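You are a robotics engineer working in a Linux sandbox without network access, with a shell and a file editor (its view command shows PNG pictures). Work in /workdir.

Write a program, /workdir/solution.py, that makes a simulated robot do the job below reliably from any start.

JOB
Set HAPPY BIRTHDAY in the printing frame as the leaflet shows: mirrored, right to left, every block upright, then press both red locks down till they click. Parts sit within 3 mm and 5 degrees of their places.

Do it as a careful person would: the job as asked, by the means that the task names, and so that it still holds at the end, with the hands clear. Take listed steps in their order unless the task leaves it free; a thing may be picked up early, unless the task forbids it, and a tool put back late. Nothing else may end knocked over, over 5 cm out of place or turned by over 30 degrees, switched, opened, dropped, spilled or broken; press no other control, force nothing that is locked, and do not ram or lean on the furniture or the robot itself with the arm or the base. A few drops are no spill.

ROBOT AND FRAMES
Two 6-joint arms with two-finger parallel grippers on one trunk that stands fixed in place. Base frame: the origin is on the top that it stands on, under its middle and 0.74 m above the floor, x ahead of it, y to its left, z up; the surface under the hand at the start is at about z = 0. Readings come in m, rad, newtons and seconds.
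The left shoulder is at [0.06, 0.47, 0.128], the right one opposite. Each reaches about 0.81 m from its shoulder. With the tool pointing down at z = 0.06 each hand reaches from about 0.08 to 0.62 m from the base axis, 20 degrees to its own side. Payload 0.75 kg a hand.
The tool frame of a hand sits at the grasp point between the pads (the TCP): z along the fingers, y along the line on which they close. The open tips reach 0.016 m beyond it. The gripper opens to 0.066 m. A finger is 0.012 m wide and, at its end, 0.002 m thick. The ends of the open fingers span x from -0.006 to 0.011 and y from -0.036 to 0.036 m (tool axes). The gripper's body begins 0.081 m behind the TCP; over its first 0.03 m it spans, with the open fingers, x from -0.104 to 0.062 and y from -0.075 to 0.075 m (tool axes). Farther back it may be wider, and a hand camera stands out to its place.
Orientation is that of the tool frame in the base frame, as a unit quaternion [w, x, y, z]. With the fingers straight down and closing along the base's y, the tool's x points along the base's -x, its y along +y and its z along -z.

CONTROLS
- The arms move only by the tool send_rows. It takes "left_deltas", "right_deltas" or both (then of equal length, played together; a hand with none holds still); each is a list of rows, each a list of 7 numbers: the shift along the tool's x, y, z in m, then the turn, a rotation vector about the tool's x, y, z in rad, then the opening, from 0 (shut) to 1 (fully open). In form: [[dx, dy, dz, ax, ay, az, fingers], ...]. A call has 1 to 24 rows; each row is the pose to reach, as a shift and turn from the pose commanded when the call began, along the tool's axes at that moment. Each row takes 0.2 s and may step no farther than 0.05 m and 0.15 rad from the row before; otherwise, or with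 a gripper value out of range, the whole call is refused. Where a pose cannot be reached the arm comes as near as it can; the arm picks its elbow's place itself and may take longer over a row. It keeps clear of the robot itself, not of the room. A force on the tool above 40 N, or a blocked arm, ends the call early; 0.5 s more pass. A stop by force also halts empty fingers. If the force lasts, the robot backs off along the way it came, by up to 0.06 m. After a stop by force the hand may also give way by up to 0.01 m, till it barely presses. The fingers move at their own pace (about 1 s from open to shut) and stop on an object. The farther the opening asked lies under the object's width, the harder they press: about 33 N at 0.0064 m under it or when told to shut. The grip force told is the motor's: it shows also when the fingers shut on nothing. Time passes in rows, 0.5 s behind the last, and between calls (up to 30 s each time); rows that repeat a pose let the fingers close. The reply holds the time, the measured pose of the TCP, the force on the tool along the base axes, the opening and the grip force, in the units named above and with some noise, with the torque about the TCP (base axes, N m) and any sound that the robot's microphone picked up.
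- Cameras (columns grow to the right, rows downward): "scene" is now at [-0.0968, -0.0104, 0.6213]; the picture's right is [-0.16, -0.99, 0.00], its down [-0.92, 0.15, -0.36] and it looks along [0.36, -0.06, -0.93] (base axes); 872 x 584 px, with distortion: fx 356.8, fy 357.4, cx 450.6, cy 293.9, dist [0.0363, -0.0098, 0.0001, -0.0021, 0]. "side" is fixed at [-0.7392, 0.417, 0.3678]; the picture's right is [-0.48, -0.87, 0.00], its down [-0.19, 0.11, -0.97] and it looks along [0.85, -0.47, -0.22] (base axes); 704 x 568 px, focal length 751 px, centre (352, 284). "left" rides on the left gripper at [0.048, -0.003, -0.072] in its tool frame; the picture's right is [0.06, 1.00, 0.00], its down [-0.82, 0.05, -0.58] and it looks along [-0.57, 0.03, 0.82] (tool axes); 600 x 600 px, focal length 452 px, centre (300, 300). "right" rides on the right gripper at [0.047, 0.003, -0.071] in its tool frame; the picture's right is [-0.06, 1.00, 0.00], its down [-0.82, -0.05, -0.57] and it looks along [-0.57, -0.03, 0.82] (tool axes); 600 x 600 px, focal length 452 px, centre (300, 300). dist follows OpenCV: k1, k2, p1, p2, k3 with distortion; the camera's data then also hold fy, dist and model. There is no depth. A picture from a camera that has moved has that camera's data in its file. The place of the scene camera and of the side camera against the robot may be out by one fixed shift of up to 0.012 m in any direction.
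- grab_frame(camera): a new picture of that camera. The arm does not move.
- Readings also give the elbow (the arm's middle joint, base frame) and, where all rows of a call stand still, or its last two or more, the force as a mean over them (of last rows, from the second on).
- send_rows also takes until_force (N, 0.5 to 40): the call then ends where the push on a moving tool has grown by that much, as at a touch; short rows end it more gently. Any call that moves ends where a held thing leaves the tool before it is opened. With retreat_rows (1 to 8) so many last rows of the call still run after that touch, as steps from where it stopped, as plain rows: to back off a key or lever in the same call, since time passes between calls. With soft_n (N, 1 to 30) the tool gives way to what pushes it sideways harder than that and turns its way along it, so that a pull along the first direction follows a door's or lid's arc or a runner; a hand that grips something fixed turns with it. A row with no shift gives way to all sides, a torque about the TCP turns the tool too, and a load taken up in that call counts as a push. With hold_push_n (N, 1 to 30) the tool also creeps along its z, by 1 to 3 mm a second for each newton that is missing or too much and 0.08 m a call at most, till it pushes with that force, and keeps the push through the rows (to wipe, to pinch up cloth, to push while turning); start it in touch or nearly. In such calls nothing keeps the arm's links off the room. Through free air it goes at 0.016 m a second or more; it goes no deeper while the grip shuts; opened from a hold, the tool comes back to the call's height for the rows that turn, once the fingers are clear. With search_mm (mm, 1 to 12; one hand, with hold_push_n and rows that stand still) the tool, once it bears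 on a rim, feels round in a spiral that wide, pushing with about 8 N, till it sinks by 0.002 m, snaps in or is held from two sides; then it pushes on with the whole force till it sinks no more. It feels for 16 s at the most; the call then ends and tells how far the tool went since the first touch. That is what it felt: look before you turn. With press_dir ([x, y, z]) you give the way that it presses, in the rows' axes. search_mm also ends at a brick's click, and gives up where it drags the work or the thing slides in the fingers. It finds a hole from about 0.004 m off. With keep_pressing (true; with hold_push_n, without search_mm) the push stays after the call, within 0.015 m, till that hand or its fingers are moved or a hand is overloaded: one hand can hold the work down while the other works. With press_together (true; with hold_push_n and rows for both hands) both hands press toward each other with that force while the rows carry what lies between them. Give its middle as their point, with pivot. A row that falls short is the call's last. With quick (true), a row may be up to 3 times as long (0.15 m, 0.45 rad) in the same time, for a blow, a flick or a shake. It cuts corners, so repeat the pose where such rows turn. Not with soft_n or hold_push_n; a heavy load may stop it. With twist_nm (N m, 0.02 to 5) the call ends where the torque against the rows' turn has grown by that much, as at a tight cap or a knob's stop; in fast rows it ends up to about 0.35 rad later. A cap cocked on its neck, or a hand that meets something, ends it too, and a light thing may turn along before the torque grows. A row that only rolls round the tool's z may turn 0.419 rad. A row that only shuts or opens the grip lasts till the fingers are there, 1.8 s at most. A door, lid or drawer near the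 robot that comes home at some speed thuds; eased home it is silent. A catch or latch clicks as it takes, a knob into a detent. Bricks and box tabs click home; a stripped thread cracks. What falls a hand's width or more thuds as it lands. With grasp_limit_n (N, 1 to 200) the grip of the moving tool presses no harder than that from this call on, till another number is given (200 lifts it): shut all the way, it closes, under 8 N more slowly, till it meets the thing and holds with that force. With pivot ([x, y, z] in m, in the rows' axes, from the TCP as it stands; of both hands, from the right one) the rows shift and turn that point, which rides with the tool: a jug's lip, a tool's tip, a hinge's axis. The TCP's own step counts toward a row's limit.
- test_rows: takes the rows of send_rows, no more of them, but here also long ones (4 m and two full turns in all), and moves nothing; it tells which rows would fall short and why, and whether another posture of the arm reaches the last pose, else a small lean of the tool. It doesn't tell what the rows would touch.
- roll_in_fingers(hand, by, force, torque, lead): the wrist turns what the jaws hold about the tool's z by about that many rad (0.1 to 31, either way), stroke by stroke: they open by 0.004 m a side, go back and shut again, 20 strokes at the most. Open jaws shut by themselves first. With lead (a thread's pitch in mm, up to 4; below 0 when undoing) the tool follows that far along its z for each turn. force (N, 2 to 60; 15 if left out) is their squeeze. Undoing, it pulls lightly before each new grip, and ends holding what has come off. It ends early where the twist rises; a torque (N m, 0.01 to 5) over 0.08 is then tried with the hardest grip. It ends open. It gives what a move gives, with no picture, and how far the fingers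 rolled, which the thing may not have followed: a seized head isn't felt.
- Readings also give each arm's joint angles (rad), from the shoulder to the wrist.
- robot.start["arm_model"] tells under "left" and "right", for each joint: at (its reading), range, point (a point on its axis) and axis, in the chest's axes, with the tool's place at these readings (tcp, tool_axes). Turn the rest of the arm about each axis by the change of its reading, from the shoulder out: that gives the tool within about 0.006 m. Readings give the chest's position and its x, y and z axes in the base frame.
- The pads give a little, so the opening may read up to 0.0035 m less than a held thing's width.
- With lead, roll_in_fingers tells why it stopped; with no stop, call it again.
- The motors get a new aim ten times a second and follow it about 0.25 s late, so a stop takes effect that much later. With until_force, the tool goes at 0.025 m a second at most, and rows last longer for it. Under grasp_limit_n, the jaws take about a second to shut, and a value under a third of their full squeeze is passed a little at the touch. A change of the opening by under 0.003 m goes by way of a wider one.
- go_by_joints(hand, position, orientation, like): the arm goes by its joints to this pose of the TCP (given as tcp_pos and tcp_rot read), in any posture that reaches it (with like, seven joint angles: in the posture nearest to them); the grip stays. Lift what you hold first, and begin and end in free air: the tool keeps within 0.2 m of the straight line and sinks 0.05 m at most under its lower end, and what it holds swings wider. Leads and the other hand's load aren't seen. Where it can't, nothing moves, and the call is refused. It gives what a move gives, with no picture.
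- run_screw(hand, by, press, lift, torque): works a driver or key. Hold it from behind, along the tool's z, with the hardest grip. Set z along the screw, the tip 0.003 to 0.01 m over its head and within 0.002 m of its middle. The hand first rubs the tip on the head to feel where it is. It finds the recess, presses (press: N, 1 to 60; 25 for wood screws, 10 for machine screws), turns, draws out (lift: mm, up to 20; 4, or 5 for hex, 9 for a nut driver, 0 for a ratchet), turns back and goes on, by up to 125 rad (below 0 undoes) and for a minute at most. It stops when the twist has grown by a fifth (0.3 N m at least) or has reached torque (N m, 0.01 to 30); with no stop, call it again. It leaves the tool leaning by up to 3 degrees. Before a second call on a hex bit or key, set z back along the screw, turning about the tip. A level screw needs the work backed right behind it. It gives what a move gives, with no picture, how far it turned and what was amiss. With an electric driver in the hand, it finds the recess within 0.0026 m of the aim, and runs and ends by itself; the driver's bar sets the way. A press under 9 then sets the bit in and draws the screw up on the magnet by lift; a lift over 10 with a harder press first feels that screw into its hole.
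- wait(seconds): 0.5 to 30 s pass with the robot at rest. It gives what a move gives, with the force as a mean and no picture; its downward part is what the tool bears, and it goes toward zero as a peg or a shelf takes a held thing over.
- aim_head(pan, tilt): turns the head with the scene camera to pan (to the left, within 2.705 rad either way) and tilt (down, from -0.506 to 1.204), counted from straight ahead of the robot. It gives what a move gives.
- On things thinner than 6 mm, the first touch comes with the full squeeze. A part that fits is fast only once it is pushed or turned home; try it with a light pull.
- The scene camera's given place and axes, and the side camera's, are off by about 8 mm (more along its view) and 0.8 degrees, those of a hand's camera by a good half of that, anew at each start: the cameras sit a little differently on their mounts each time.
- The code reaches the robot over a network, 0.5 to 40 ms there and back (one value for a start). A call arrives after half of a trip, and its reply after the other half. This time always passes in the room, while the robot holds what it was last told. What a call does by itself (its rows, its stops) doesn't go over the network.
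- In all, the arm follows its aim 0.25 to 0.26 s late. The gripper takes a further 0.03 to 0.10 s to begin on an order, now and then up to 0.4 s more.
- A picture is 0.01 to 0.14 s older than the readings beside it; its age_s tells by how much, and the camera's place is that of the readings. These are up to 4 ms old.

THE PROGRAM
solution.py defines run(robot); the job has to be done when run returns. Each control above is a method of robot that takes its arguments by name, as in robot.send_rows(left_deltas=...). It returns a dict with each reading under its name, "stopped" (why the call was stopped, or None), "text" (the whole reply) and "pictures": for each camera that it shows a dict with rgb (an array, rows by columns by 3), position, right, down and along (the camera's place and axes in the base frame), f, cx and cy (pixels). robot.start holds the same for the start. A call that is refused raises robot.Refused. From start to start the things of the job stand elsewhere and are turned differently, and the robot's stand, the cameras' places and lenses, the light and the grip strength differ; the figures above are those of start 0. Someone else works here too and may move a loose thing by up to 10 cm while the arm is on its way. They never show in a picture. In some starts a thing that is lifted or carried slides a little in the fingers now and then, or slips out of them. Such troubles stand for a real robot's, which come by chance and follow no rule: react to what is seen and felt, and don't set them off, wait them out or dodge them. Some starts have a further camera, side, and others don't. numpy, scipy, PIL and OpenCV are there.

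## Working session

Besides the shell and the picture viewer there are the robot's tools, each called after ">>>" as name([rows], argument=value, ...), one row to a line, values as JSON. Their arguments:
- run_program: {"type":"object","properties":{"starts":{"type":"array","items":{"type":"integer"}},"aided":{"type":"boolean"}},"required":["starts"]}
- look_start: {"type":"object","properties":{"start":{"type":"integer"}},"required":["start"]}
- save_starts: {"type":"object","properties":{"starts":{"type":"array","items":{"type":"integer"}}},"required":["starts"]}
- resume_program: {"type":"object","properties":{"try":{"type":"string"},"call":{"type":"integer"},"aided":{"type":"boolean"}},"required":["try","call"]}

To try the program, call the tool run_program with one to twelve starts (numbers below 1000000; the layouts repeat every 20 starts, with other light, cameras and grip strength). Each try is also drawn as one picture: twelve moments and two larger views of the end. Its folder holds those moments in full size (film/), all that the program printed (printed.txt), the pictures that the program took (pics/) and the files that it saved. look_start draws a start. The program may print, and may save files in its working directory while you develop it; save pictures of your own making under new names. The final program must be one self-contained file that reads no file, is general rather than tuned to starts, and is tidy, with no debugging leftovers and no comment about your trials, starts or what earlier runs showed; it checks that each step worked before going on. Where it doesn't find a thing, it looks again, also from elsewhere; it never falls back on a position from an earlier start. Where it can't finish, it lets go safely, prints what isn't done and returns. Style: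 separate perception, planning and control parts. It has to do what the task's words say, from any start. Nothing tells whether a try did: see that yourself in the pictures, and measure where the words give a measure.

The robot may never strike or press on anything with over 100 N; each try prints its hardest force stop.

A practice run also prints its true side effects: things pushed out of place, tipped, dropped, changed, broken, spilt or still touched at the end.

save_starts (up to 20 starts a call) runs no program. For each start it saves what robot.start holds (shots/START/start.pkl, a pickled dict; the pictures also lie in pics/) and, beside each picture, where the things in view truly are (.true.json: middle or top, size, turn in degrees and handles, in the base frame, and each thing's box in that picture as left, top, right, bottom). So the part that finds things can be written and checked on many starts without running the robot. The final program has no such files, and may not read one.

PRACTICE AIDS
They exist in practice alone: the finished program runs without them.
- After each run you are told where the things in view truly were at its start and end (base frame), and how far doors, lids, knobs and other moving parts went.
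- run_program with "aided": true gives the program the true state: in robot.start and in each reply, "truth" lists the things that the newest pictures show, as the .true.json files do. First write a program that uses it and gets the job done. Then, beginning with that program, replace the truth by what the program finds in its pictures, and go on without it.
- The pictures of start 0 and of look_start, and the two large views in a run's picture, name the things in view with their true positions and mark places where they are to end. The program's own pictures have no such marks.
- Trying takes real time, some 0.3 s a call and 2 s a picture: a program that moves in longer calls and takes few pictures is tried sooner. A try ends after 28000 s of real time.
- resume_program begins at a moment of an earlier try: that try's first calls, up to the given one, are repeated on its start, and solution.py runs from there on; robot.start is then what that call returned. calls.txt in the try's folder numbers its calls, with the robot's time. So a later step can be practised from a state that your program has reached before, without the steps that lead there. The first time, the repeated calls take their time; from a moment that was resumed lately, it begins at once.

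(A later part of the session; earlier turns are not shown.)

```bash
cd /workdir && ls && wc -l parts/*.py && cat build.py && cat parts/a_base.py parts/b_models.py
```

```text
blockviews.pkl
build.py
cal.pkl
dev.py
devshim.py
dropdata.py
e1.py
e2.py
e3.py
e4.py
ed.py
explore_lib.py
fitlib.py
fl.py
frameviews.pkl
frameviews2.pkl
frameviews3.pkl
glyphviews.pkl
held_012_start1.pkl
held_012_start4.pkl
held_012_start7.pkl
kin.py
lockviews.pkl
m.pkl
mont.py
parts
parts_v1
parts_v2
parts_v3
pics
plot.py
rp.py
runs
shots
solution.py
st.py
start0
t1.py
t10.py
t11.py
t12.py
t13.py
t14.py
t15.py
t16.py
t17.py
t18.py
t19.py
t2.py
t20.py
t21.py
t22.py
t23.py
t24.py
t25.py
t26.py
t27.py
t28.py
t29.py
t3.py
t30.py
t31.py
t32.py
t33.py
t34.py
t35.py
t36.py
t37.py
t38.py
t39.py
t4.py
t40.py
t41.py
t42.py
t43.py
t44.py
t45.py
t46.py
t5.py
t6.py
t7.py
t8.py
t9.py
tr.py
v
x1.py
x2.py
x3.py
x4.py
x5.py
  114 parts/a_base.py
  173 parts/b_models.py
  186 parts/c_view.py
  327 parts/d_things.py
  106 parts/d_tumbled.py
   91 parts/e_body.py
  243 parts/f_plan.py
  177 parts/g_arm.py
  453 parts/h_job.py
 1870 total
import glob,sys
src=''.join(open(f).read()+('\n' if 0 else '') for f in sorted(glob.glob('/workdir/parts/[a-y]_*.py')))
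src=src.replace('\n\n# =====','\n\n\n# =====').replace('\n\n\n\n# =====','\n\n\n# =====').replace('import Rotation\n\n\n','import Rotation\n\n')
if 'final' in sys.argv: src=''.join(l for l in src.splitlines(True) if not l.rstrip().endswith('# dev'))
else: src+=open('/workdir/devshim.py').read()
for a in sys.argv[1:]:
    if a.endswith('.py'): src+='\n'+open(a).read()
open('/workdir/solution.py','w').write(src);compile(src,'s','exec');print(len(src.splitlines()),'lines')
"""Set HAPPY BIRTHDAY in a printing frame, mirrored and right to left, and lock both rows.

Lengths are in millimetres and angles in radians unless a name says otherwise. The file runs from
geometry and models over perception and planning to control and the job itself.
"""
import copy
import itertools
from dataclasses import dataclass, field, replace
from functools import lru_cache

import cv2
import numpy as np
from numpy.lib.stride_tricks import sliding_window_view
from scipy.ndimage import gaussian_filter1d, map_coordinates
from scipy.optimize import least_squares
from scipy.spatial.transform import Rotation

# ======================================================================================================
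# Geometry
# ======================================================================================================

DEG = np.pi / 180
UP = np.array([0.0, 0.0, 1.0])


def vec(*values):
    return np.array(values, float)


def unit(v):
    return v / np.linalg.norm(v, axis=-1, keepdims=True)


def turn(rotvec):
    return Rotation.from_rotvec(rotvec).as_matrix()


def rotvec_of(matrix):
    return Rotation.from_matrix(matrix).as_rotvec()


def wrap(angle, period=2 * np.pi):
    return (angle + period / 2) % period - period / 2


@dataclass(frozen=True)
class Pose:
    """A rigid placement: x_outer = R x_inner + p."""
    R: np.ndarray
    p: np.ndarray

    @staticmethod
    def at(x=0.0, y=0.0, z=0.0, yaw=0.0):
        return Pose(turn(yaw * UP), vec(x, y, z))

    @staticmethod
    def from_step(step):
        """From six numbers: a shift, then a rotation vector."""
        return Pose(turn(step[3:]), np.array(step[:3], float))

    def __matmul__(self, other):
        return Pose(self.R @ other.R, self.R @ other.p + self.p)

    def __call__(self, points):
        return np.asarray(points, float) @ self.R.T + self.p

    @property
    def inv(self):
        return Pose(self.R.T, -self.R.T @ self.p)

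    @property
    def step(self):
        return np.r_[self.p, rotvec_of(self.R)]

    @property
    def yaw(self):
        return np.arctan2(self.R[1, 0] - self.R[0, 1], self.R[0, 0] + self.R[1, 1])

    @property
    def tilt(self):
        return np.arccos(np.clip(self.R[2, 2], -1, 1))

    def shifted(self, shift):
        return Pose(self.R, self.p + shift)

    def levelled(self):
        return Pose.at(*self.p, self.yaw)

    def error_to(self, other):
        """Shift and rotation vector, in the outer axes, that lead to the other pose."""
        return np.r_[other.p - self.p, rotvec_of(other.R @ self.R.T)]

    def toward(self, other, share):
        error = self.error_to(other) * share
        return Pose(turn(error[3:]) @ self.R, self.p + error[:3])


def box_corners(low, high):
    return np.array(list(itertools.product(*zip(low, high))), float)


def box_distances(points, corners):
    """How near each of some points comes to a box that lies along their axes; negative inside it."""
    beyond = np.maximum(corners.min(0) - points, points - corners.max(0))
    return np.linalg.norm(np.maximum(beyond, 0), axis=-1) + np.minimum(beyond.max(-1), 0)


def squared_up(R):
    """The nearest orientation that has one of its axes upright, and the angle to that."""
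    k = np.argmax(abs(R[2]))
    axis = np.cross(R[:, k] * np.sign(R[2, k]), UP)
    angle = np.arcsin(min(np.linalg.norm(axis), 1.0))
    return turn(axis / np.sinc(angle / np.pi)) @ R, angle


# ======================================================================================================
# What the things are like
#
# The frame and every part have their origin under their middle. x points to the top of the letters,
# y to the left (toward the locks), z up.
# ======================================================================================================

CANDLES, LOCK = "candles", "lock"
ROWS = ((CANDLES, "H", "A", "P", "P", "Y", CANDLES), tuple("BIRTHDAY"))  # far row first, each from the right

FRAME_HALF = (58.0, 105.0)
FRAME_TOP = 16.6
FRAME_FLOOR, CHANNEL_RIM = 8.0, 16.1
ROW_X = (25.0, -25.0)
CHANNEL_HALF = (12.9, 88.9)
BAR_X, BAR_HALF_LENGTH, BAR_TOP = (-54.2, -45.0), 50.2, 17.05
DOT_Y, DOT_RADIUS = 80.85, 3.9
FRAME_BOX = box_corners((-FRAME_HALF[0], -FRAME_HALF[1], 0), (*FRAME_HALF, FRAME_TOP))
BAR_BOX = box_corners((BAR_X[0], -BAR_HALF_LENGTH, FRAME_TOP), (BAR_X[1], BAR_HALF_LENGTH, BAR_TOP))
TRAY_TOP = 8.0

DEPTH = 25.0  # of every block, across the channel
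WIDTHS = {CANDLES: 28.0, "A": 23.0, "B": 20.0, "D": 22.0, "E": 19.0, "H": 21.0, "I": 12.0, "L": 18.0,
          "P": 19.0, "R": 20.0, "T": 20.0, "Y": 22.0, LOCK: 15.6}
BODY_HEIGHT, GLYPH_TOP = 20.0, 23.0
LOCK_DEPTH, LOCK_HEIGHT, LOCK_ROUNDING = 24.7, 20.2, 1.7
LOCK_TRAVEL = 3.0  # a lock stands this much higher until it is pressed
GLYPH_HALF_HEIGHT, STROKE = 10.75, 3.45
GLYPH_SCALE = 20  # raster cells to the millimetre


def arc(u, v, radius, start_deg, end_deg):
    angles = np.linspace(start_deg, end_deg, 16) * DEG
    return [(u + radius * np.cos(a), v + radius * np.sin(a)) for a in angles]


def bowl(stem, u, top, bottom):
    return [(stem, top)] + arc(u, (top + bottom) / 2, (top - bottom) / 2, 90, 270) + [(stem, bottom)]


def upright(u):
    return [(u, -12), (u, 12)]


def crossbar(left, right, v):
    return [(left, v), (right, v)]


# Middle lines of the mirrored glyphs as they are seen from above: u to the right, v up.
STROKES = {
    "A": [[(-8.75, -12.5), (0.3, 12.5)], [(8.75, -12.5), (-0.3, 12.5)], crossbar(-5, 5, -5.0)],
    "B": [upright(6.65), bowl(6.65, -1.65, 9, 0.45), bowl(6.65, -2.0, 0.45, -9)],
    "D": [upright(7.5), [(7.5, 9)] + arc(-0.8, 2.3, 6.7, 90, 180) + arc(-0.8, -2.3, 6.7, 180, 270) + [(7.5, -9)]],
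    "E": [upright(5.9), crossbar(-7.6, 5, 9), crossbar(-5.2, 5, 0), crossbar(-7.6, 5, -9)],
    "H": [upright(-7.2), upright(7.2), crossbar(-6, 6, 0)],
    "I": [upright(0), crossbar(-4.6, 4.6, 9), crossbar(-4.6, 4.6, -9)],
    "L": [upright(5.4), crossbar(-7.15, 5, -9)],
    "P": [upright(6.0), bowl(6.0, -1.1, 9, -1.2)],
    "R": [upright(6.4), bowl(6.4, -2.1, 9, -0.55), [(-0.55, -1.2), (-8.15, -12.5)]],
    "T": [upright(0), crossbar(-8.15, 8.15, 9)],
    "Y": [[(0, -12), (0, -2.1), (-8.3, 12.5)], [(0, -2.1), (8.3, 12.5)]],
    CANDLES: [[(u, -12), (u, 1.7)] for u in (-8.65, -8.4, -0.13, 0.13, 8.4, 8.65)],
}
FLAMES = [[(u, 11.0)] + arc(u, 5.35, 2.25, 155, 385) for u in (-8.5, 0, 8.5)]


@lru_cache
def glyph_raster(kind):
    """The glyph as a picture of 32 mm square, seen from above with the top of the letter up."""
    middle = 16 * GLYPH_SCALE
    shapes = list(FLAMES) if kind == CANDLES else []
    for line in map(np.array, STROKES[kind]):
        for a, b in zip(line[:-1], line[1:]):
            side = unit(vec(a[1] - b[1], b[0] - a[0])) * STROKE / 2
            shapes.append([a + side, b + side, b - side, a - side])
        shapes += [arc(u, v, STROKE / 2, 0, 360) for u, v in line[1:-1]]
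    raster = np.zeros((2 * middle + 1, 2 * middle + 1), np.uint8)
    for shape in shapes:
        cv2.fillPoly(raster, [np.round(middle + np.array(shape) * (1, -1) * GLYPH_SCALE).astype(np.int32)], 1)
    raster[abs(np.arange(len(raster)) - middle) > GLYPH_HALF_HEIGHT * GLYPH_SCALE] = 0
    return raster


def on_glyph(kind, points):
    cells = np.clip(np.round((16 - points[..., :2]) * GLYPH_SCALE).astype(int), 0, 32 * GLYPH_SCALE)
    return glyph_raster(kind)[cells[..., 0], cells[..., 1]] > 0


@lru_cache
def glyph_outline(kind):
    """Points on the glyph's outline, away from its corners, and their outward normals."""
    points, normals = [], []
    for contour in cv2.findContours(glyph_raster(kind), cv2.RETR_LIST, cv2.CHAIN_APPROX_NONE)[0]:
        line = np.c_[16 - contour[:, 0, ::-1] / GLYPH_SCALE, np.zeros(len(contour))]
        if len(line) < 3 * GLYPH_SCALE:
            continue
        ahead, behind = unit(np.roll(line, -14, 0) - line), unit(line - np.roll(line, 14, 0))
        chosen = np.flatnonzero((ahead * behind).sum(1) > 0.9)[::GLYPH_SCALE]
        normal = np.cross(unit(ahead + behind)[chosen], UP)
        normal[on_glyph(kind, line[chosen] + 0.3 * normal)] *= -1
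        points.append(line[chosen])
        normals.append(normal)
    return np.vstack(points), np.vstack(normals)


def half_size(kind):
    return (LOCK_DEPTH if kind == LOCK else DEPTH) / 2, WIDTHS[kind] / 2


def body_height(kind):
    return LOCK_HEIGHT if kind == LOCK else BODY_HEIGHT


def full_height(kind):
    return LOCK_HEIGHT if kind == LOCK else GLYPH_TOP


def part_corners(kind):
    x, y = half_size(kind)
    return box_corners((-x, -y, 0), (x, y, full_height(kind)))


@dataclass(eq=False)
class Part:
    kind: str
    pose: Pose
    tumbled: bool = False  # it can't be read from one picture, as a part that stands on the table can

    @property
    def corners(self):
        return self.pose(part_corners(self.kind))

    @property
    def middle(self):
        return self.pose(full_height(self.kind) / 2 * UP)

    @property
    def bottom(self):
        return self.corners[:, 2].min()

    def within(self, outer):
        """The same part in outer axes, given the pose of the axes that it is in now."""
        return Part(self.kind, outer @ self.pose)

    def moved_to(self, middle):
        return Part(self.kind, self.pose.shifted(middle - self.middle))

    def turned_to(self, R):
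        """The part in another orientation, with the same middle."""
        return Part(self.kind, Pose(R, self.pose.p)).moved_to(self.middle)

    def body_turned(self, R):
        """The part after a turn, in its own axes, about the middle of its body."""
        middle = body_height(self.kind) / 2 * UP
        return Part(self.kind, self.pose @ Pose(R, middle - R @ middle))


def clearance(points, parts):
    """How near a point, or each of several, comes to the nearest of some parts; negative inside one."""
    distances = [box_distances(part.pose.inv(points), part_corners(part.kind)) for part in parts]
    return np.min([np.full(np.shape(points)[:-1], np.inf), *distances], 0)


# The outline of a finger as its hand's camera sees it, in the tool's axes with y counted from the pad:
# down the outer edge, across the end and up the inner edge.
FINGER = vec((13.9, 13.7, -10.7), (8.55, 1.73, 16.4), (8.55, 0, 16.4), (-1.3, -0.1, 16.3), (-14.7, 3.6, -20.7))
PAD_END = vec(3.3, 0, 16.4)  # midway between the ends of the pads
FULL_OPENING = 66.0


def finger_outline(opening, side):
    return (FINGER + (0, opening / 2, 0)) * (1, side, 1)
```

```bash
cd /workdir && cat parts/h_job.py
```

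```text
# ======================================================================================================
# The job
# ======================================================================================================

SURVEY_HEIGHT = 160.0
ENTRY_HEIGHT = 20.0  # of a part's foot, just over the channel's rim
ENTRY_GAP = 4.5  # between a part and its neighbour as it is lowered
SNUG = 1.8  # how far a block is pushed on after it has met its neighbour
MOST_STEPS, MOST_SETBACKS = 30, 30  # for one slot; for the whole job


class Job:
    def __init__(self, robot):
        self.robot = robot
        self.arms = [Arm(robot, "left"), Arm(robot, "right")]
        self.arm = self.arms[0]  # the one at work; the other rests
        self.slots = lay_out()
        self.loose = []
        self.vacated = []  # where parts have stood: level spots to put one down on
        self.last_seen = {}  # by kind: where a part was when it was last handled
        self.unchecked = False  # whether all that is set needs a look before the work goes on

    @property
    def frame(self):
        return self.arm.frame

    @property
    def set_parts(self):
        return [slot.part.within(self.frame) for slot in self.slots if slot.part]

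    def surroundings(self, arm, but=None):
        set_parts = [slot.part.within(arm.frame) for slot in self.slots if slot.part]
        return Surroundings(arm.frame, set_parts + [part for part in self.loose if part is not but])

    def use(self, arm):
        if arm is not self.arm:
            self.arm.park()
            self.arm = arm
        return arm

    def arm_for(self, spot):
        return self.use(self.arms[int(spot[1] < 0)] if abs(spot[1]) > 40 else self.arm)

    # ---- getting to know the table -------------------------------------------------------------------

    def scene(self):
        picture = self.robot.grab_frame(camera="scene")["pictures"]["scene"]
        return View(picture, white=white_of(picture))

    def prepare(self):
        for arm in self.arms:
            x, y, z = arm.tool.p
            arm.move(Pose(arm.tool.R, vec(200, arm.sign * max(330, abs(y)), max(z, 220))), give=30)
            arm.move(rest_pose(arm.sign), give=30)
            arm.park()
        scene = self.scene()
        spots, frame = search_spots(scene), next(iter(spot_frames(scene)), None)
        for arm in self.arms:
            frame = arm.frame = self.calibrate(self.use(arm), frame or self.locate_frame(arm))
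            for spot in spots:
                if spot[1] * arm.sign > 0:
                    self.survey_from(spot)

    def locate_frame(self, arm, guesses=()):
        """The frame's pose, as a hand sees it from high over the middle of the table."""
        for x, y in [guess.p[:2] for guess in guesses] + [(170, 0), (240, 0), (120, 0), (200, 60), (200, -60)]:
            arm.travel(viewpoint(vec(x, y, 0), SURVEY_HEIGHT, arm.heading))
            view = arm.look()
            fit = find_frame(view, guesses, [part.corners for part in self.set_parts + self.loose])
            if fit:
                return Pose.at(*fit.pose.p[:2], 0, fit.pose.yaw)
        raise Setback("the printing frame isn't in sight")

    def calibrate(self, arm, frame):
        """Find the camera's mount by the fingers, then the joints' errors and the frame's pose by the frame."""
        given_mount, mounts, sightings = arm.body.mount, [], []
        for number in range(16):
            arm.travel(calibration_pose(frame, arm.sign, number))
            picture = arm.snap()
            mount = fit_mount(picture, given_mount, arm.width)
            if mount:
                mounts.append((given_mount.inv @ mount).step)
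                arm.body.mount = given_mount @ Pose.from_step(np.median(mounts, 0))
            view = arm.view_of(picture)
            fit = find_frame(view, [frame] if sightings else [])
            if not fit:
                frame = self.locate_frame(arm) if number % 4 in (0, 3) else frame
                continue
            if np.linalg.norm(fit.pose.p - frame.p) > 12:  # it has been moved, so the earlier sightings are void
                sightings = []
            sightings.append((arm.joints, view.pose.inv @ fit.pose, fit.information))
            body, seen, misfit = calibrate(arm.body, sightings)
            note("calib", len(sightings), len(mounts), body.offsets / DEG, body.flange.p, seen.p, seen.yaw / DEG, misfit)  # dev
            if misfit > 1.5:
                sightings = []
                continue
            arm.body, frame = body, seen
            if len(sightings) >= 4 and len(mounts) >= 2:
                return frame
        raise Setback(f"the {arm.side} hand's camera doesn't make out the frame")

    def survey(self, view):
        """Bring the list of loose parts up to date with a picture."""
        def unaffected(part):
            top = part.pose(full_height(part.kind) * UP)
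            return part.tumbled or not in_plain_sight(view, top) and clearance(part.middle, seen) > 3

        seen = find_parts(view, self.set_parts + [part for part in self.loose if part.tumbled])
        self.loose = [part for part in self.loose if unaffected(part)] + seen

    def survey_from(self, spot):
        arm = self.arm_for(spot)
        arm.travel(viewpoint(spot, SURVEY_HEIGHT, arm.heading))
        view = arm.look()
        self.survey(view)
        return view

    def examine(self, kind, spot):
        """Look closely, from three sides, for a part that lies at a spot in whatever way."""
        views = []
        for pose in close_viewpoints(spot, self.arm.heading):
            self.arm.travel(pose)
            views.append(self.arm.look())
        part = read_tumbled(views, kind, spot, self.set_parts + self.loose)
        if part:
            self.loose.append(part)

    def misses(self, kind):
        """Whether a part of a kind that is still to be set isn't known."""
        wanted = sum(slot.kind == kind and not slot.part for slot in self.slots)
        return sum(part.kind == kind for part in self.loose) < wanted

    def places_to_look(self, kind):
        """Round where a part was last handled, then wherever the head sees wood, then everywhere."""
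        if kind in self.last_seen:
            yield from self.last_seen[kind] + vec((0, 0, 0), (80, 0, 0), (-80, 0, 0), (0, 100, 0), (0, -100, 0))
        self.arm.park()
        yield from sorted(search_spots(self.scene()), key=lambda spot: -spot[1] * self.arm.sign)
        yield from sweep_spots()

    def find(self, kind):
        """Search till every part of a kind that is still to be set is known, upright or not."""
        places, examined = self.places_to_look(kind), []
        likely = [self.last_seen[kind]] if kind in self.last_seen else []
        while self.misses(kind):
            place = next(places, None)
            if place is None:
                raise Setback(f"the {kind} is nowhere in sight")
            view = self.survey_from(place)
            if self.misses(kind):
                known = [self.frame(BAR_BOX)] + [part.corners for part in self.set_parts + self.loose]
                for spot in spot_bodies(view.behind(known, grow=2), kind) + likely:
                    if self.misses(kind) and all(np.linalg.norm((spot - old)[:2]) > 12 for old in examined):
                        examined.append(spot)
                        self.examine(kind, spot)

    def watch(self, arm):
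        """Look at the frame, and at the part in the fingers if there is one."""
        view, tool, things = arm.look(), arm.tool, self.set_parts + self.loose
        if arm.load:
            seen = fit_held(view, arm.load.within(tool), tool, self.frame)
            if not seen:
                raise Setback(f"the {arm.load.kind} isn't held as it should be")
            arm.load, things = seen.within(tool.inv), things + [seen]
        fit = fit_frame(view, self.frame, [part.corners for part in things])
        if not fit:
            raise Setback("the frame doesn't show where it was")
        arm.frame = fit.pose
        return view

    def sits_well(self, view, slot):
        """Measure the part in a slot anew, if the picture shows it; whether it is in its place."""
        neighbours = [other.part.within(self.frame) for other in self.slots if other.part and other is not slot]
        boxes = [(part.pose, part_corners(part.kind)) for part in neighbours if slot.kind == LOCK]
        foot = FRAME_FLOOR + (LOCK_TRAVEL if slot.kind == LOCK and not slot.pressed else 0)
        expected = Part(slot.kind, self.frame @ Pose.at(slot.place.p[0], slot.part.pose.p[1], foot))
        seen = confirm(view, expected, boxes + [(self.frame, FRAME_BOX)])
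        note("SET", str(slot), seen and degs((slot.place.inv @ self.frame.inv @ seen.pose).step))  # dev
        if seen:
            slot.part = seen.within(self.frame.inv)
        return seen is not None and slot.holds(slot.part)

    def inspect(self, slots):
        """Look at some filled slots, the doubtful ones twice; whether all sit well.

        A part that doesn't sit well no longer counts as set, nor do those after it in its row.
        """
        doubtful = list(slots)
        for (height, aslant), slot in itertools.product(((100, 0), (75, 15 * DEG)), slots):
            if slot in doubtful:
                spot = self.frame(vec(0.2 * slot.place.p[0], slot.place.p[1], FRAME_FLOOR + GLYPH_TOP))
                self.arm.travel(viewpoint(spot, height, self.arm.heading + self.frame.yaw / 2 + aslant))
                view = self.watch(self.arm)
                for other in list(doubtful):
                    in_sight = other is slot or in_plain_sight(view, self.frame(other.place(GLYPH_TOP * UP)))
                    if in_sight and self.sits_well(view, other):
                        doubtful.remove(other)
        for faulty in doubtful:
            row = [slot for slot in self.slots if slot.row == faulty.row and slot.part]
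            if faulty in row and not any(slot.pressed for slot in row):
                print(f"The {faulty} doesn't sit right.")
                for slot in row[row.index(faulty):]:
                    self.loose.append(slot.part.within(self.frame))
                    slot.part = None
        return not doubtful

    # ---- taking and setting a part -------------------------------------------------------------------

    def spots_for(self, arm, part):
        """Where an arm could put a part down."""
        others = [other for other in self.loose if other is not part]
        return free_spots(arm, self.vacated or [np.r_[part.middle[:2], part.bottom]], others)

    def plan(self, arms, part, slot):
        """Straight into the slot if there is one and a way, else by a detour over a free spot."""
        direct = (setting_plans(arm, part, slot, self.surroundings(arm, part)) for arm in arms if slot)
        detours = (detour_plans(arm, part, self.spots_for(arm, part), self.surroundings(arm, part)) for arm in arms)
        plan = best_plan(itertools.chain(*direct), part) or best_plan(itertools.chain(*detours), part)
        if not plan:
            self.loose.remove(part)
            raise Setback(f"the {part.kind} can't be gripped as it seems to lie")
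        note("plan", part.kind, plan.arm.side, plan.cost, plan.opening, "lean", np.arccos(-plan.held.R[2, 2]) / DEG, plan.detour and degs(plan.detour.step))  # dev
        return plan

    def lost_sight_of(self, part):
        """The setback for a part that isn't seen as expected, after a closer look at its place."""
        if self.misses(part.kind):
            self.examine(part.kind, part.middle)
        return Setback(f"the {part.kind} no longer lies as it did")

    def approach(self, part, slot):
        """Bring a hand just over a part, with two more looks at it; the part as it then shows, and the plan."""
        plan = self.plan(self.arms, part, slot)
        arm = self.use(plan.arm)
        if part.tumbled:
            self.loose.remove(part)
            self.examine(part.kind, part.middle)
        else:
            arm.travel(backed(part.pose @ plan.held.inv, 70))
            self.survey(arm.look())
        again = [new for new in self.loose if new.kind == part.kind and np.linalg.norm(new.middle - part.middle) < 20]
        if not again:
            raise self.lost_sight_of(part)
        part = again[0]
        plan = self.plan([arm], part, slot)
        if part.tumbled:
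            arm.travel(backed(part.pose @ plan.held.inv, 70))
        arm.opening = plan.opening
        arm.move(backed(part.pose @ plan.held.inv, 23))
        seen = confirm(arm.look(), part)
        self.loose.remove(part)
        if not seen:
            raise self.lost_sight_of(part)
        resting, askew = squared_up(seen.pose.R)
        return seen.turned_to(resting) if askew < 5 * DEG else seen, plan

    def pick(self, part, slot):
        """Take a part up; the plan by which it is held."""
        self.last_seen[part.kind] = part.middle
        part, plan = self.approach(part, slot)
        arm, grasp = plan.arm, part.pose @ plan.held.inv
        arm.settle(backed(grasp, 23), (2.5, (plan.opening - plan.width) / 6, 4, 2, 2, 2))
        arm.move(grasp, pace=GENTLE, give=5)
        arm.settle(grasp, (1.2, 1.2, 0.9, 1.5, 1.5, 1.5))
        held = arm.tool.inv @ part.pose
        arm.grip()
        note("  width", arm.width, arm.reading[arm.side + "_grasp_force"], held.p)  # dev
        if abs(arm.width - plan.width) > 2.5:
            raise Setback(f"the fingers didn't get hold of the {part.kind}")
        arm.load = Part(part.kind, Pose(plan.held.R, plan.held.p + (held.p - plan.held.p) * (1, 0, 1)))
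        if part.bottom < TRAY_TOP + 2.5 and part.pose.tilt < DEG and not on_frame(part, self.frame, 30):
            self.vacated.append(np.r_[part.middle[:2], part.bottom])
        self.lift(arm)
        return plan

    def lift(self, arm):
        bottom = arm.load.within(arm.tool).bottom
        arm.move(arm.tool.shifted(UP * max(CARRY_HEIGHT - bottom, 10 if bottom < 38 else 0)), pace=GENTLE, give=12)

    def put_down(self, arm, pose):
        part, tool = Part(arm.load.kind, pose), pose @ arm.load.pose.inv
        arm.move(tool.shifted(UP * (CARRY_HEIGHT - part.bottom)))
        arm.move(tool.shifted(6 * UP), pace=GENTLE)
        arm.move(tool, pace=CREEP)
        arm.let_go(arm.width + 10)
        resting = part.turned_to(squared_up(pose.R)[0])
        resting = resting.within(Pose.at(z=part.bottom - resting.bottom))
        self.loose.append(replace(resting, tumbled=resting.pose.tilt > DEG))
        self.last_seen[part.kind] = resting.middle
        arm.move(backed(arm.tool, 35), pace=GENTLE)

    def insert(self, arm, slot):
        """Lower the held part into the channel beside its place, push it home, let go and look at it."""
        def tool_for(aside, z):
            return self.frame @ Pose.at(slot.place.p[0], slot.place.p[1] + aside, z) @ arm.load.pose.inv

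        def foot():
            return arm.load.within(self.frame.inv @ arm.tool).pose.p - slot.place.p + FRAME_FLOOR * UP

        is_lock, clicks = slot.kind == LOCK, arm.clicks
        gap, gap_tolerance = (0.0, 0.55) if is_lock else (ENTRY_GAP - 1, 2.0)
        arm.move(tool_for(gap + 3 if is_lock else ENTRY_GAP, CARRY_HEIGHT))
        self.watch(arm)
        home = tool_for(0, FRAME_FLOOR)
        if strain(arm.body, home) == np.inf or self.surroundings(arm).room(home, arm.width, FRAME_TOP - 0.5) < -1:
            raise Setback(f"the {slot.kind} has slid too far in the fingers")
        arm.settle(tool_for(gap + 3 if is_lock else ENTRY_GAP, CARRY_HEIGHT), (2, 2, 4, 2, 2, 2))
        for _ in range(4):
            arm.move(tool_for(gap + 3 if is_lock else ENTRY_GAP, ENTRY_HEIGHT), pace=GENTLE)
            self.watch(arm)
            arm.settle(tool_for(gap, ENTRY_HEIGHT), (gap_tolerance, 0.45, 2.0, 1.0, 1.5, 0.6))
            aside = foot()[1]
            arm.move(tool_for(aside, 12.0), pace=CREEP)
            note("  entered", foot())  # dev
            if foot()[2] < 14.5:
                break
        else:
            raise Setback(f"the {slot.kind} doesn't go into the channel")
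        if is_lock:
            arm.move(tool_for(0, FRAME_FLOOR + LOCK_TRAVEL), pace=CREEP)
        else:
            arm.move(tool_for(aside, FRAME_FLOOR + 0.8), tool_for(-SNUG, FRAME_FLOOR + 0.8), pace=CREEP)
        note("  home", foot(), arm.reading[arm.side + "_force"])  # dev
        slot.part, slot.pressed = arm.load.within(self.frame.inv @ arm.tool), is_lock and arm.clicks > clicks
        arm.let_go(DEPTH + 9)
        arm.move(arm.rise_to(58), pace=GENTLE)
        if not self.sits_well(self.watch(arm), slot):
            self.inspect([slot])

    def bring(self, part, slot=None):
        """Put a part into a slot, or else down on a free spot in a way that makes it easier to set."""
        plan = self.pick(part, slot)
        if plan.detour:
            self.put_down(plan.arm, plan.detour)
        else:
            self.insert(plan.arm, slot)

    def press(self, slot):
        """Press a lock down with the shut fingers, harder and harder, till it clicks."""
        def tips_at(height):
            tips = hand_down(*slot.part.pose.p[:2], FRAME_FLOOR + LOCK_HEIGHT + height, arm.heading)
            return self.frame @ tips @ Pose.at(*-PAD_END)

        def proud():
            return (self.frame.inv @ arm.tool)(PAD_END)[2] - FRAME_FLOOR - LOCK_HEIGHT

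        arm = self.use(self.arms[0])
        arm.travel(tips_at(30))
        self.watch(arm)
        arm.opening = 0.0
        arm.move(tips_at(10), pace=CREEP)
        arm.settle(tips_at(10), (1, 1.5, 2, 2, 2, 2))
        clicks = arm.clicks
        arm.move(tips_at(0), pace=CREEP)
        while arm.clicks == clicks and arm.reading[f"{arm.side}_force"][2] < 25:
            if proud() < -3:
                raise Setback(f"the fingers missed the {slot}")
            arm.send([arm.commanded.shifted(-2.5 * UP)] * 3)
            note("  pressing", (self.frame.inv @ arm.tool)(PAD_END), arm.reading[f"{arm.side}_force"])  # dev
        note("PRESSED", arm.clicks - clicks, proud())  # dev
        slot.pressed = arm.clicks > clicks or proud() < LOCK_TRAVEL / 3
        arm.move(tips_at(30), pace=GENTLE)
        if not slot.pressed:
            raise Setback(f"the {slot} doesn't go down")

    # ---- the whole of it -----------------------------------------------------------------------------

    def free_hand(self):
        """Take the hand up and put down what it holds."""
        arm = self.arm
        if arm.load:
            self.last_seen[arm.load.kind] = arm.load.within(arm.tool).middle
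        if arm.width < 8:
            arm.load = None
        elif arm.opening == 0 and not arm.load:
            arm.let_go(min(arm.width + 9, FULL_OPENING))
        arm.move(arm.rise_to(55), pace=GENTLE, give=20)
        arm.restate_command()
        if arm.load:
            ways = (way for spot in self.spots_for(arm, arm.load.within(arm.tool))
                    for way in ways_down(arm, arm.load, spot, self.frame))
            for cost, pose in sorted(ways, key=lambda way: way[0]):
                if cost < np.inf and arm.reaches(pose @ arm.load.pose.inv):
                    return self.put_down(arm, pose)
            raise Setback(f"there is no way to put the {arm.load.kind} down")

    def next_slot(self):
        """The first slot without its part, or else the first lock that isn't pressed."""
        empty = [slot for slot in self.slots if not slot.part]
        return next(iter(empty + [slot for slot in self.slots if slot.kind == LOCK and not slot.pressed]), None)

    def inspect_all(self):
        sound = self.inspect([slot for slot in self.slots if slot.part])
        self.unchecked = False
        return sound

    def step(self, slot):
        """Take one step toward finishing a slot. What lies loose on the frame is cleared off it first."""
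        self.find(slot.kind)
        in_the_way = [part for part in self.loose if on_frame(part, self.frame)]
        if in_the_way:
            self.bring(max(in_the_way, key=lambda part: (part.tumbled, part.bottom > 12, part.middle[1])))
        elif self.unchecked:
            self.inspect_all()
        elif slot.part:
            self.press(slot)
        else:
            parts = [part for part in self.loose if part.kind == slot.kind]
            self.bring(min(parts, key=lambda part: (not part.tumbled, part.middle[1])), slot)
            self.unchecked = slot is self.slots[-3] and slot.part is not None

    def work(self):
        self.prepare()
        setbacks, shaken = 0, False
        while slot := self.next_slot():
            if slot.steps >= MOST_STEPS or setbacks >= MOST_SETBACKS:
                raise Setback(f"the {slot} doesn't work out")
            slot.steps += 1
            try:
                if shaken:
                    self.free_hand()
                    self.arm.frame = self.locate_frame(self.arm, [self.frame])
                    shaken = False
                self.step(slot)
            except Setback as setback:
                print(f"{slot}: {setback}")
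                note("SETBACK", str(slot), setback)  # dev
                setbacks, shaken, self.unchecked = setbacks + 1, True, True
        if not self.inspect_all():
            print("The last look leaves a doubt whether all sits well.")

    def finish(self):
        """Take the hand back to rest, empty, and tell how far the job has come."""
        for _ in range(3):
            try:
                self.free_hand()
                self.arm.park()
                break
            except Setback as setback:
                print(f"The {self.arm.side} hand isn't back at rest: {setback}")
        undone = [f"set the {slot}" for slot in self.slots if not slot.part]
        undone += [f"press the {slot}" for slot in self.slots if slot.kind == LOCK and not slot.pressed]
        print("Not done: " + "; ".join(undone) if undone else "Both rows are set and locked.")


def run(robot):
    job = Job(robot)
    try:
        job.work()
    except Setback as setback:
        print(f"Giving up: {setback}")
    job.finish()
```

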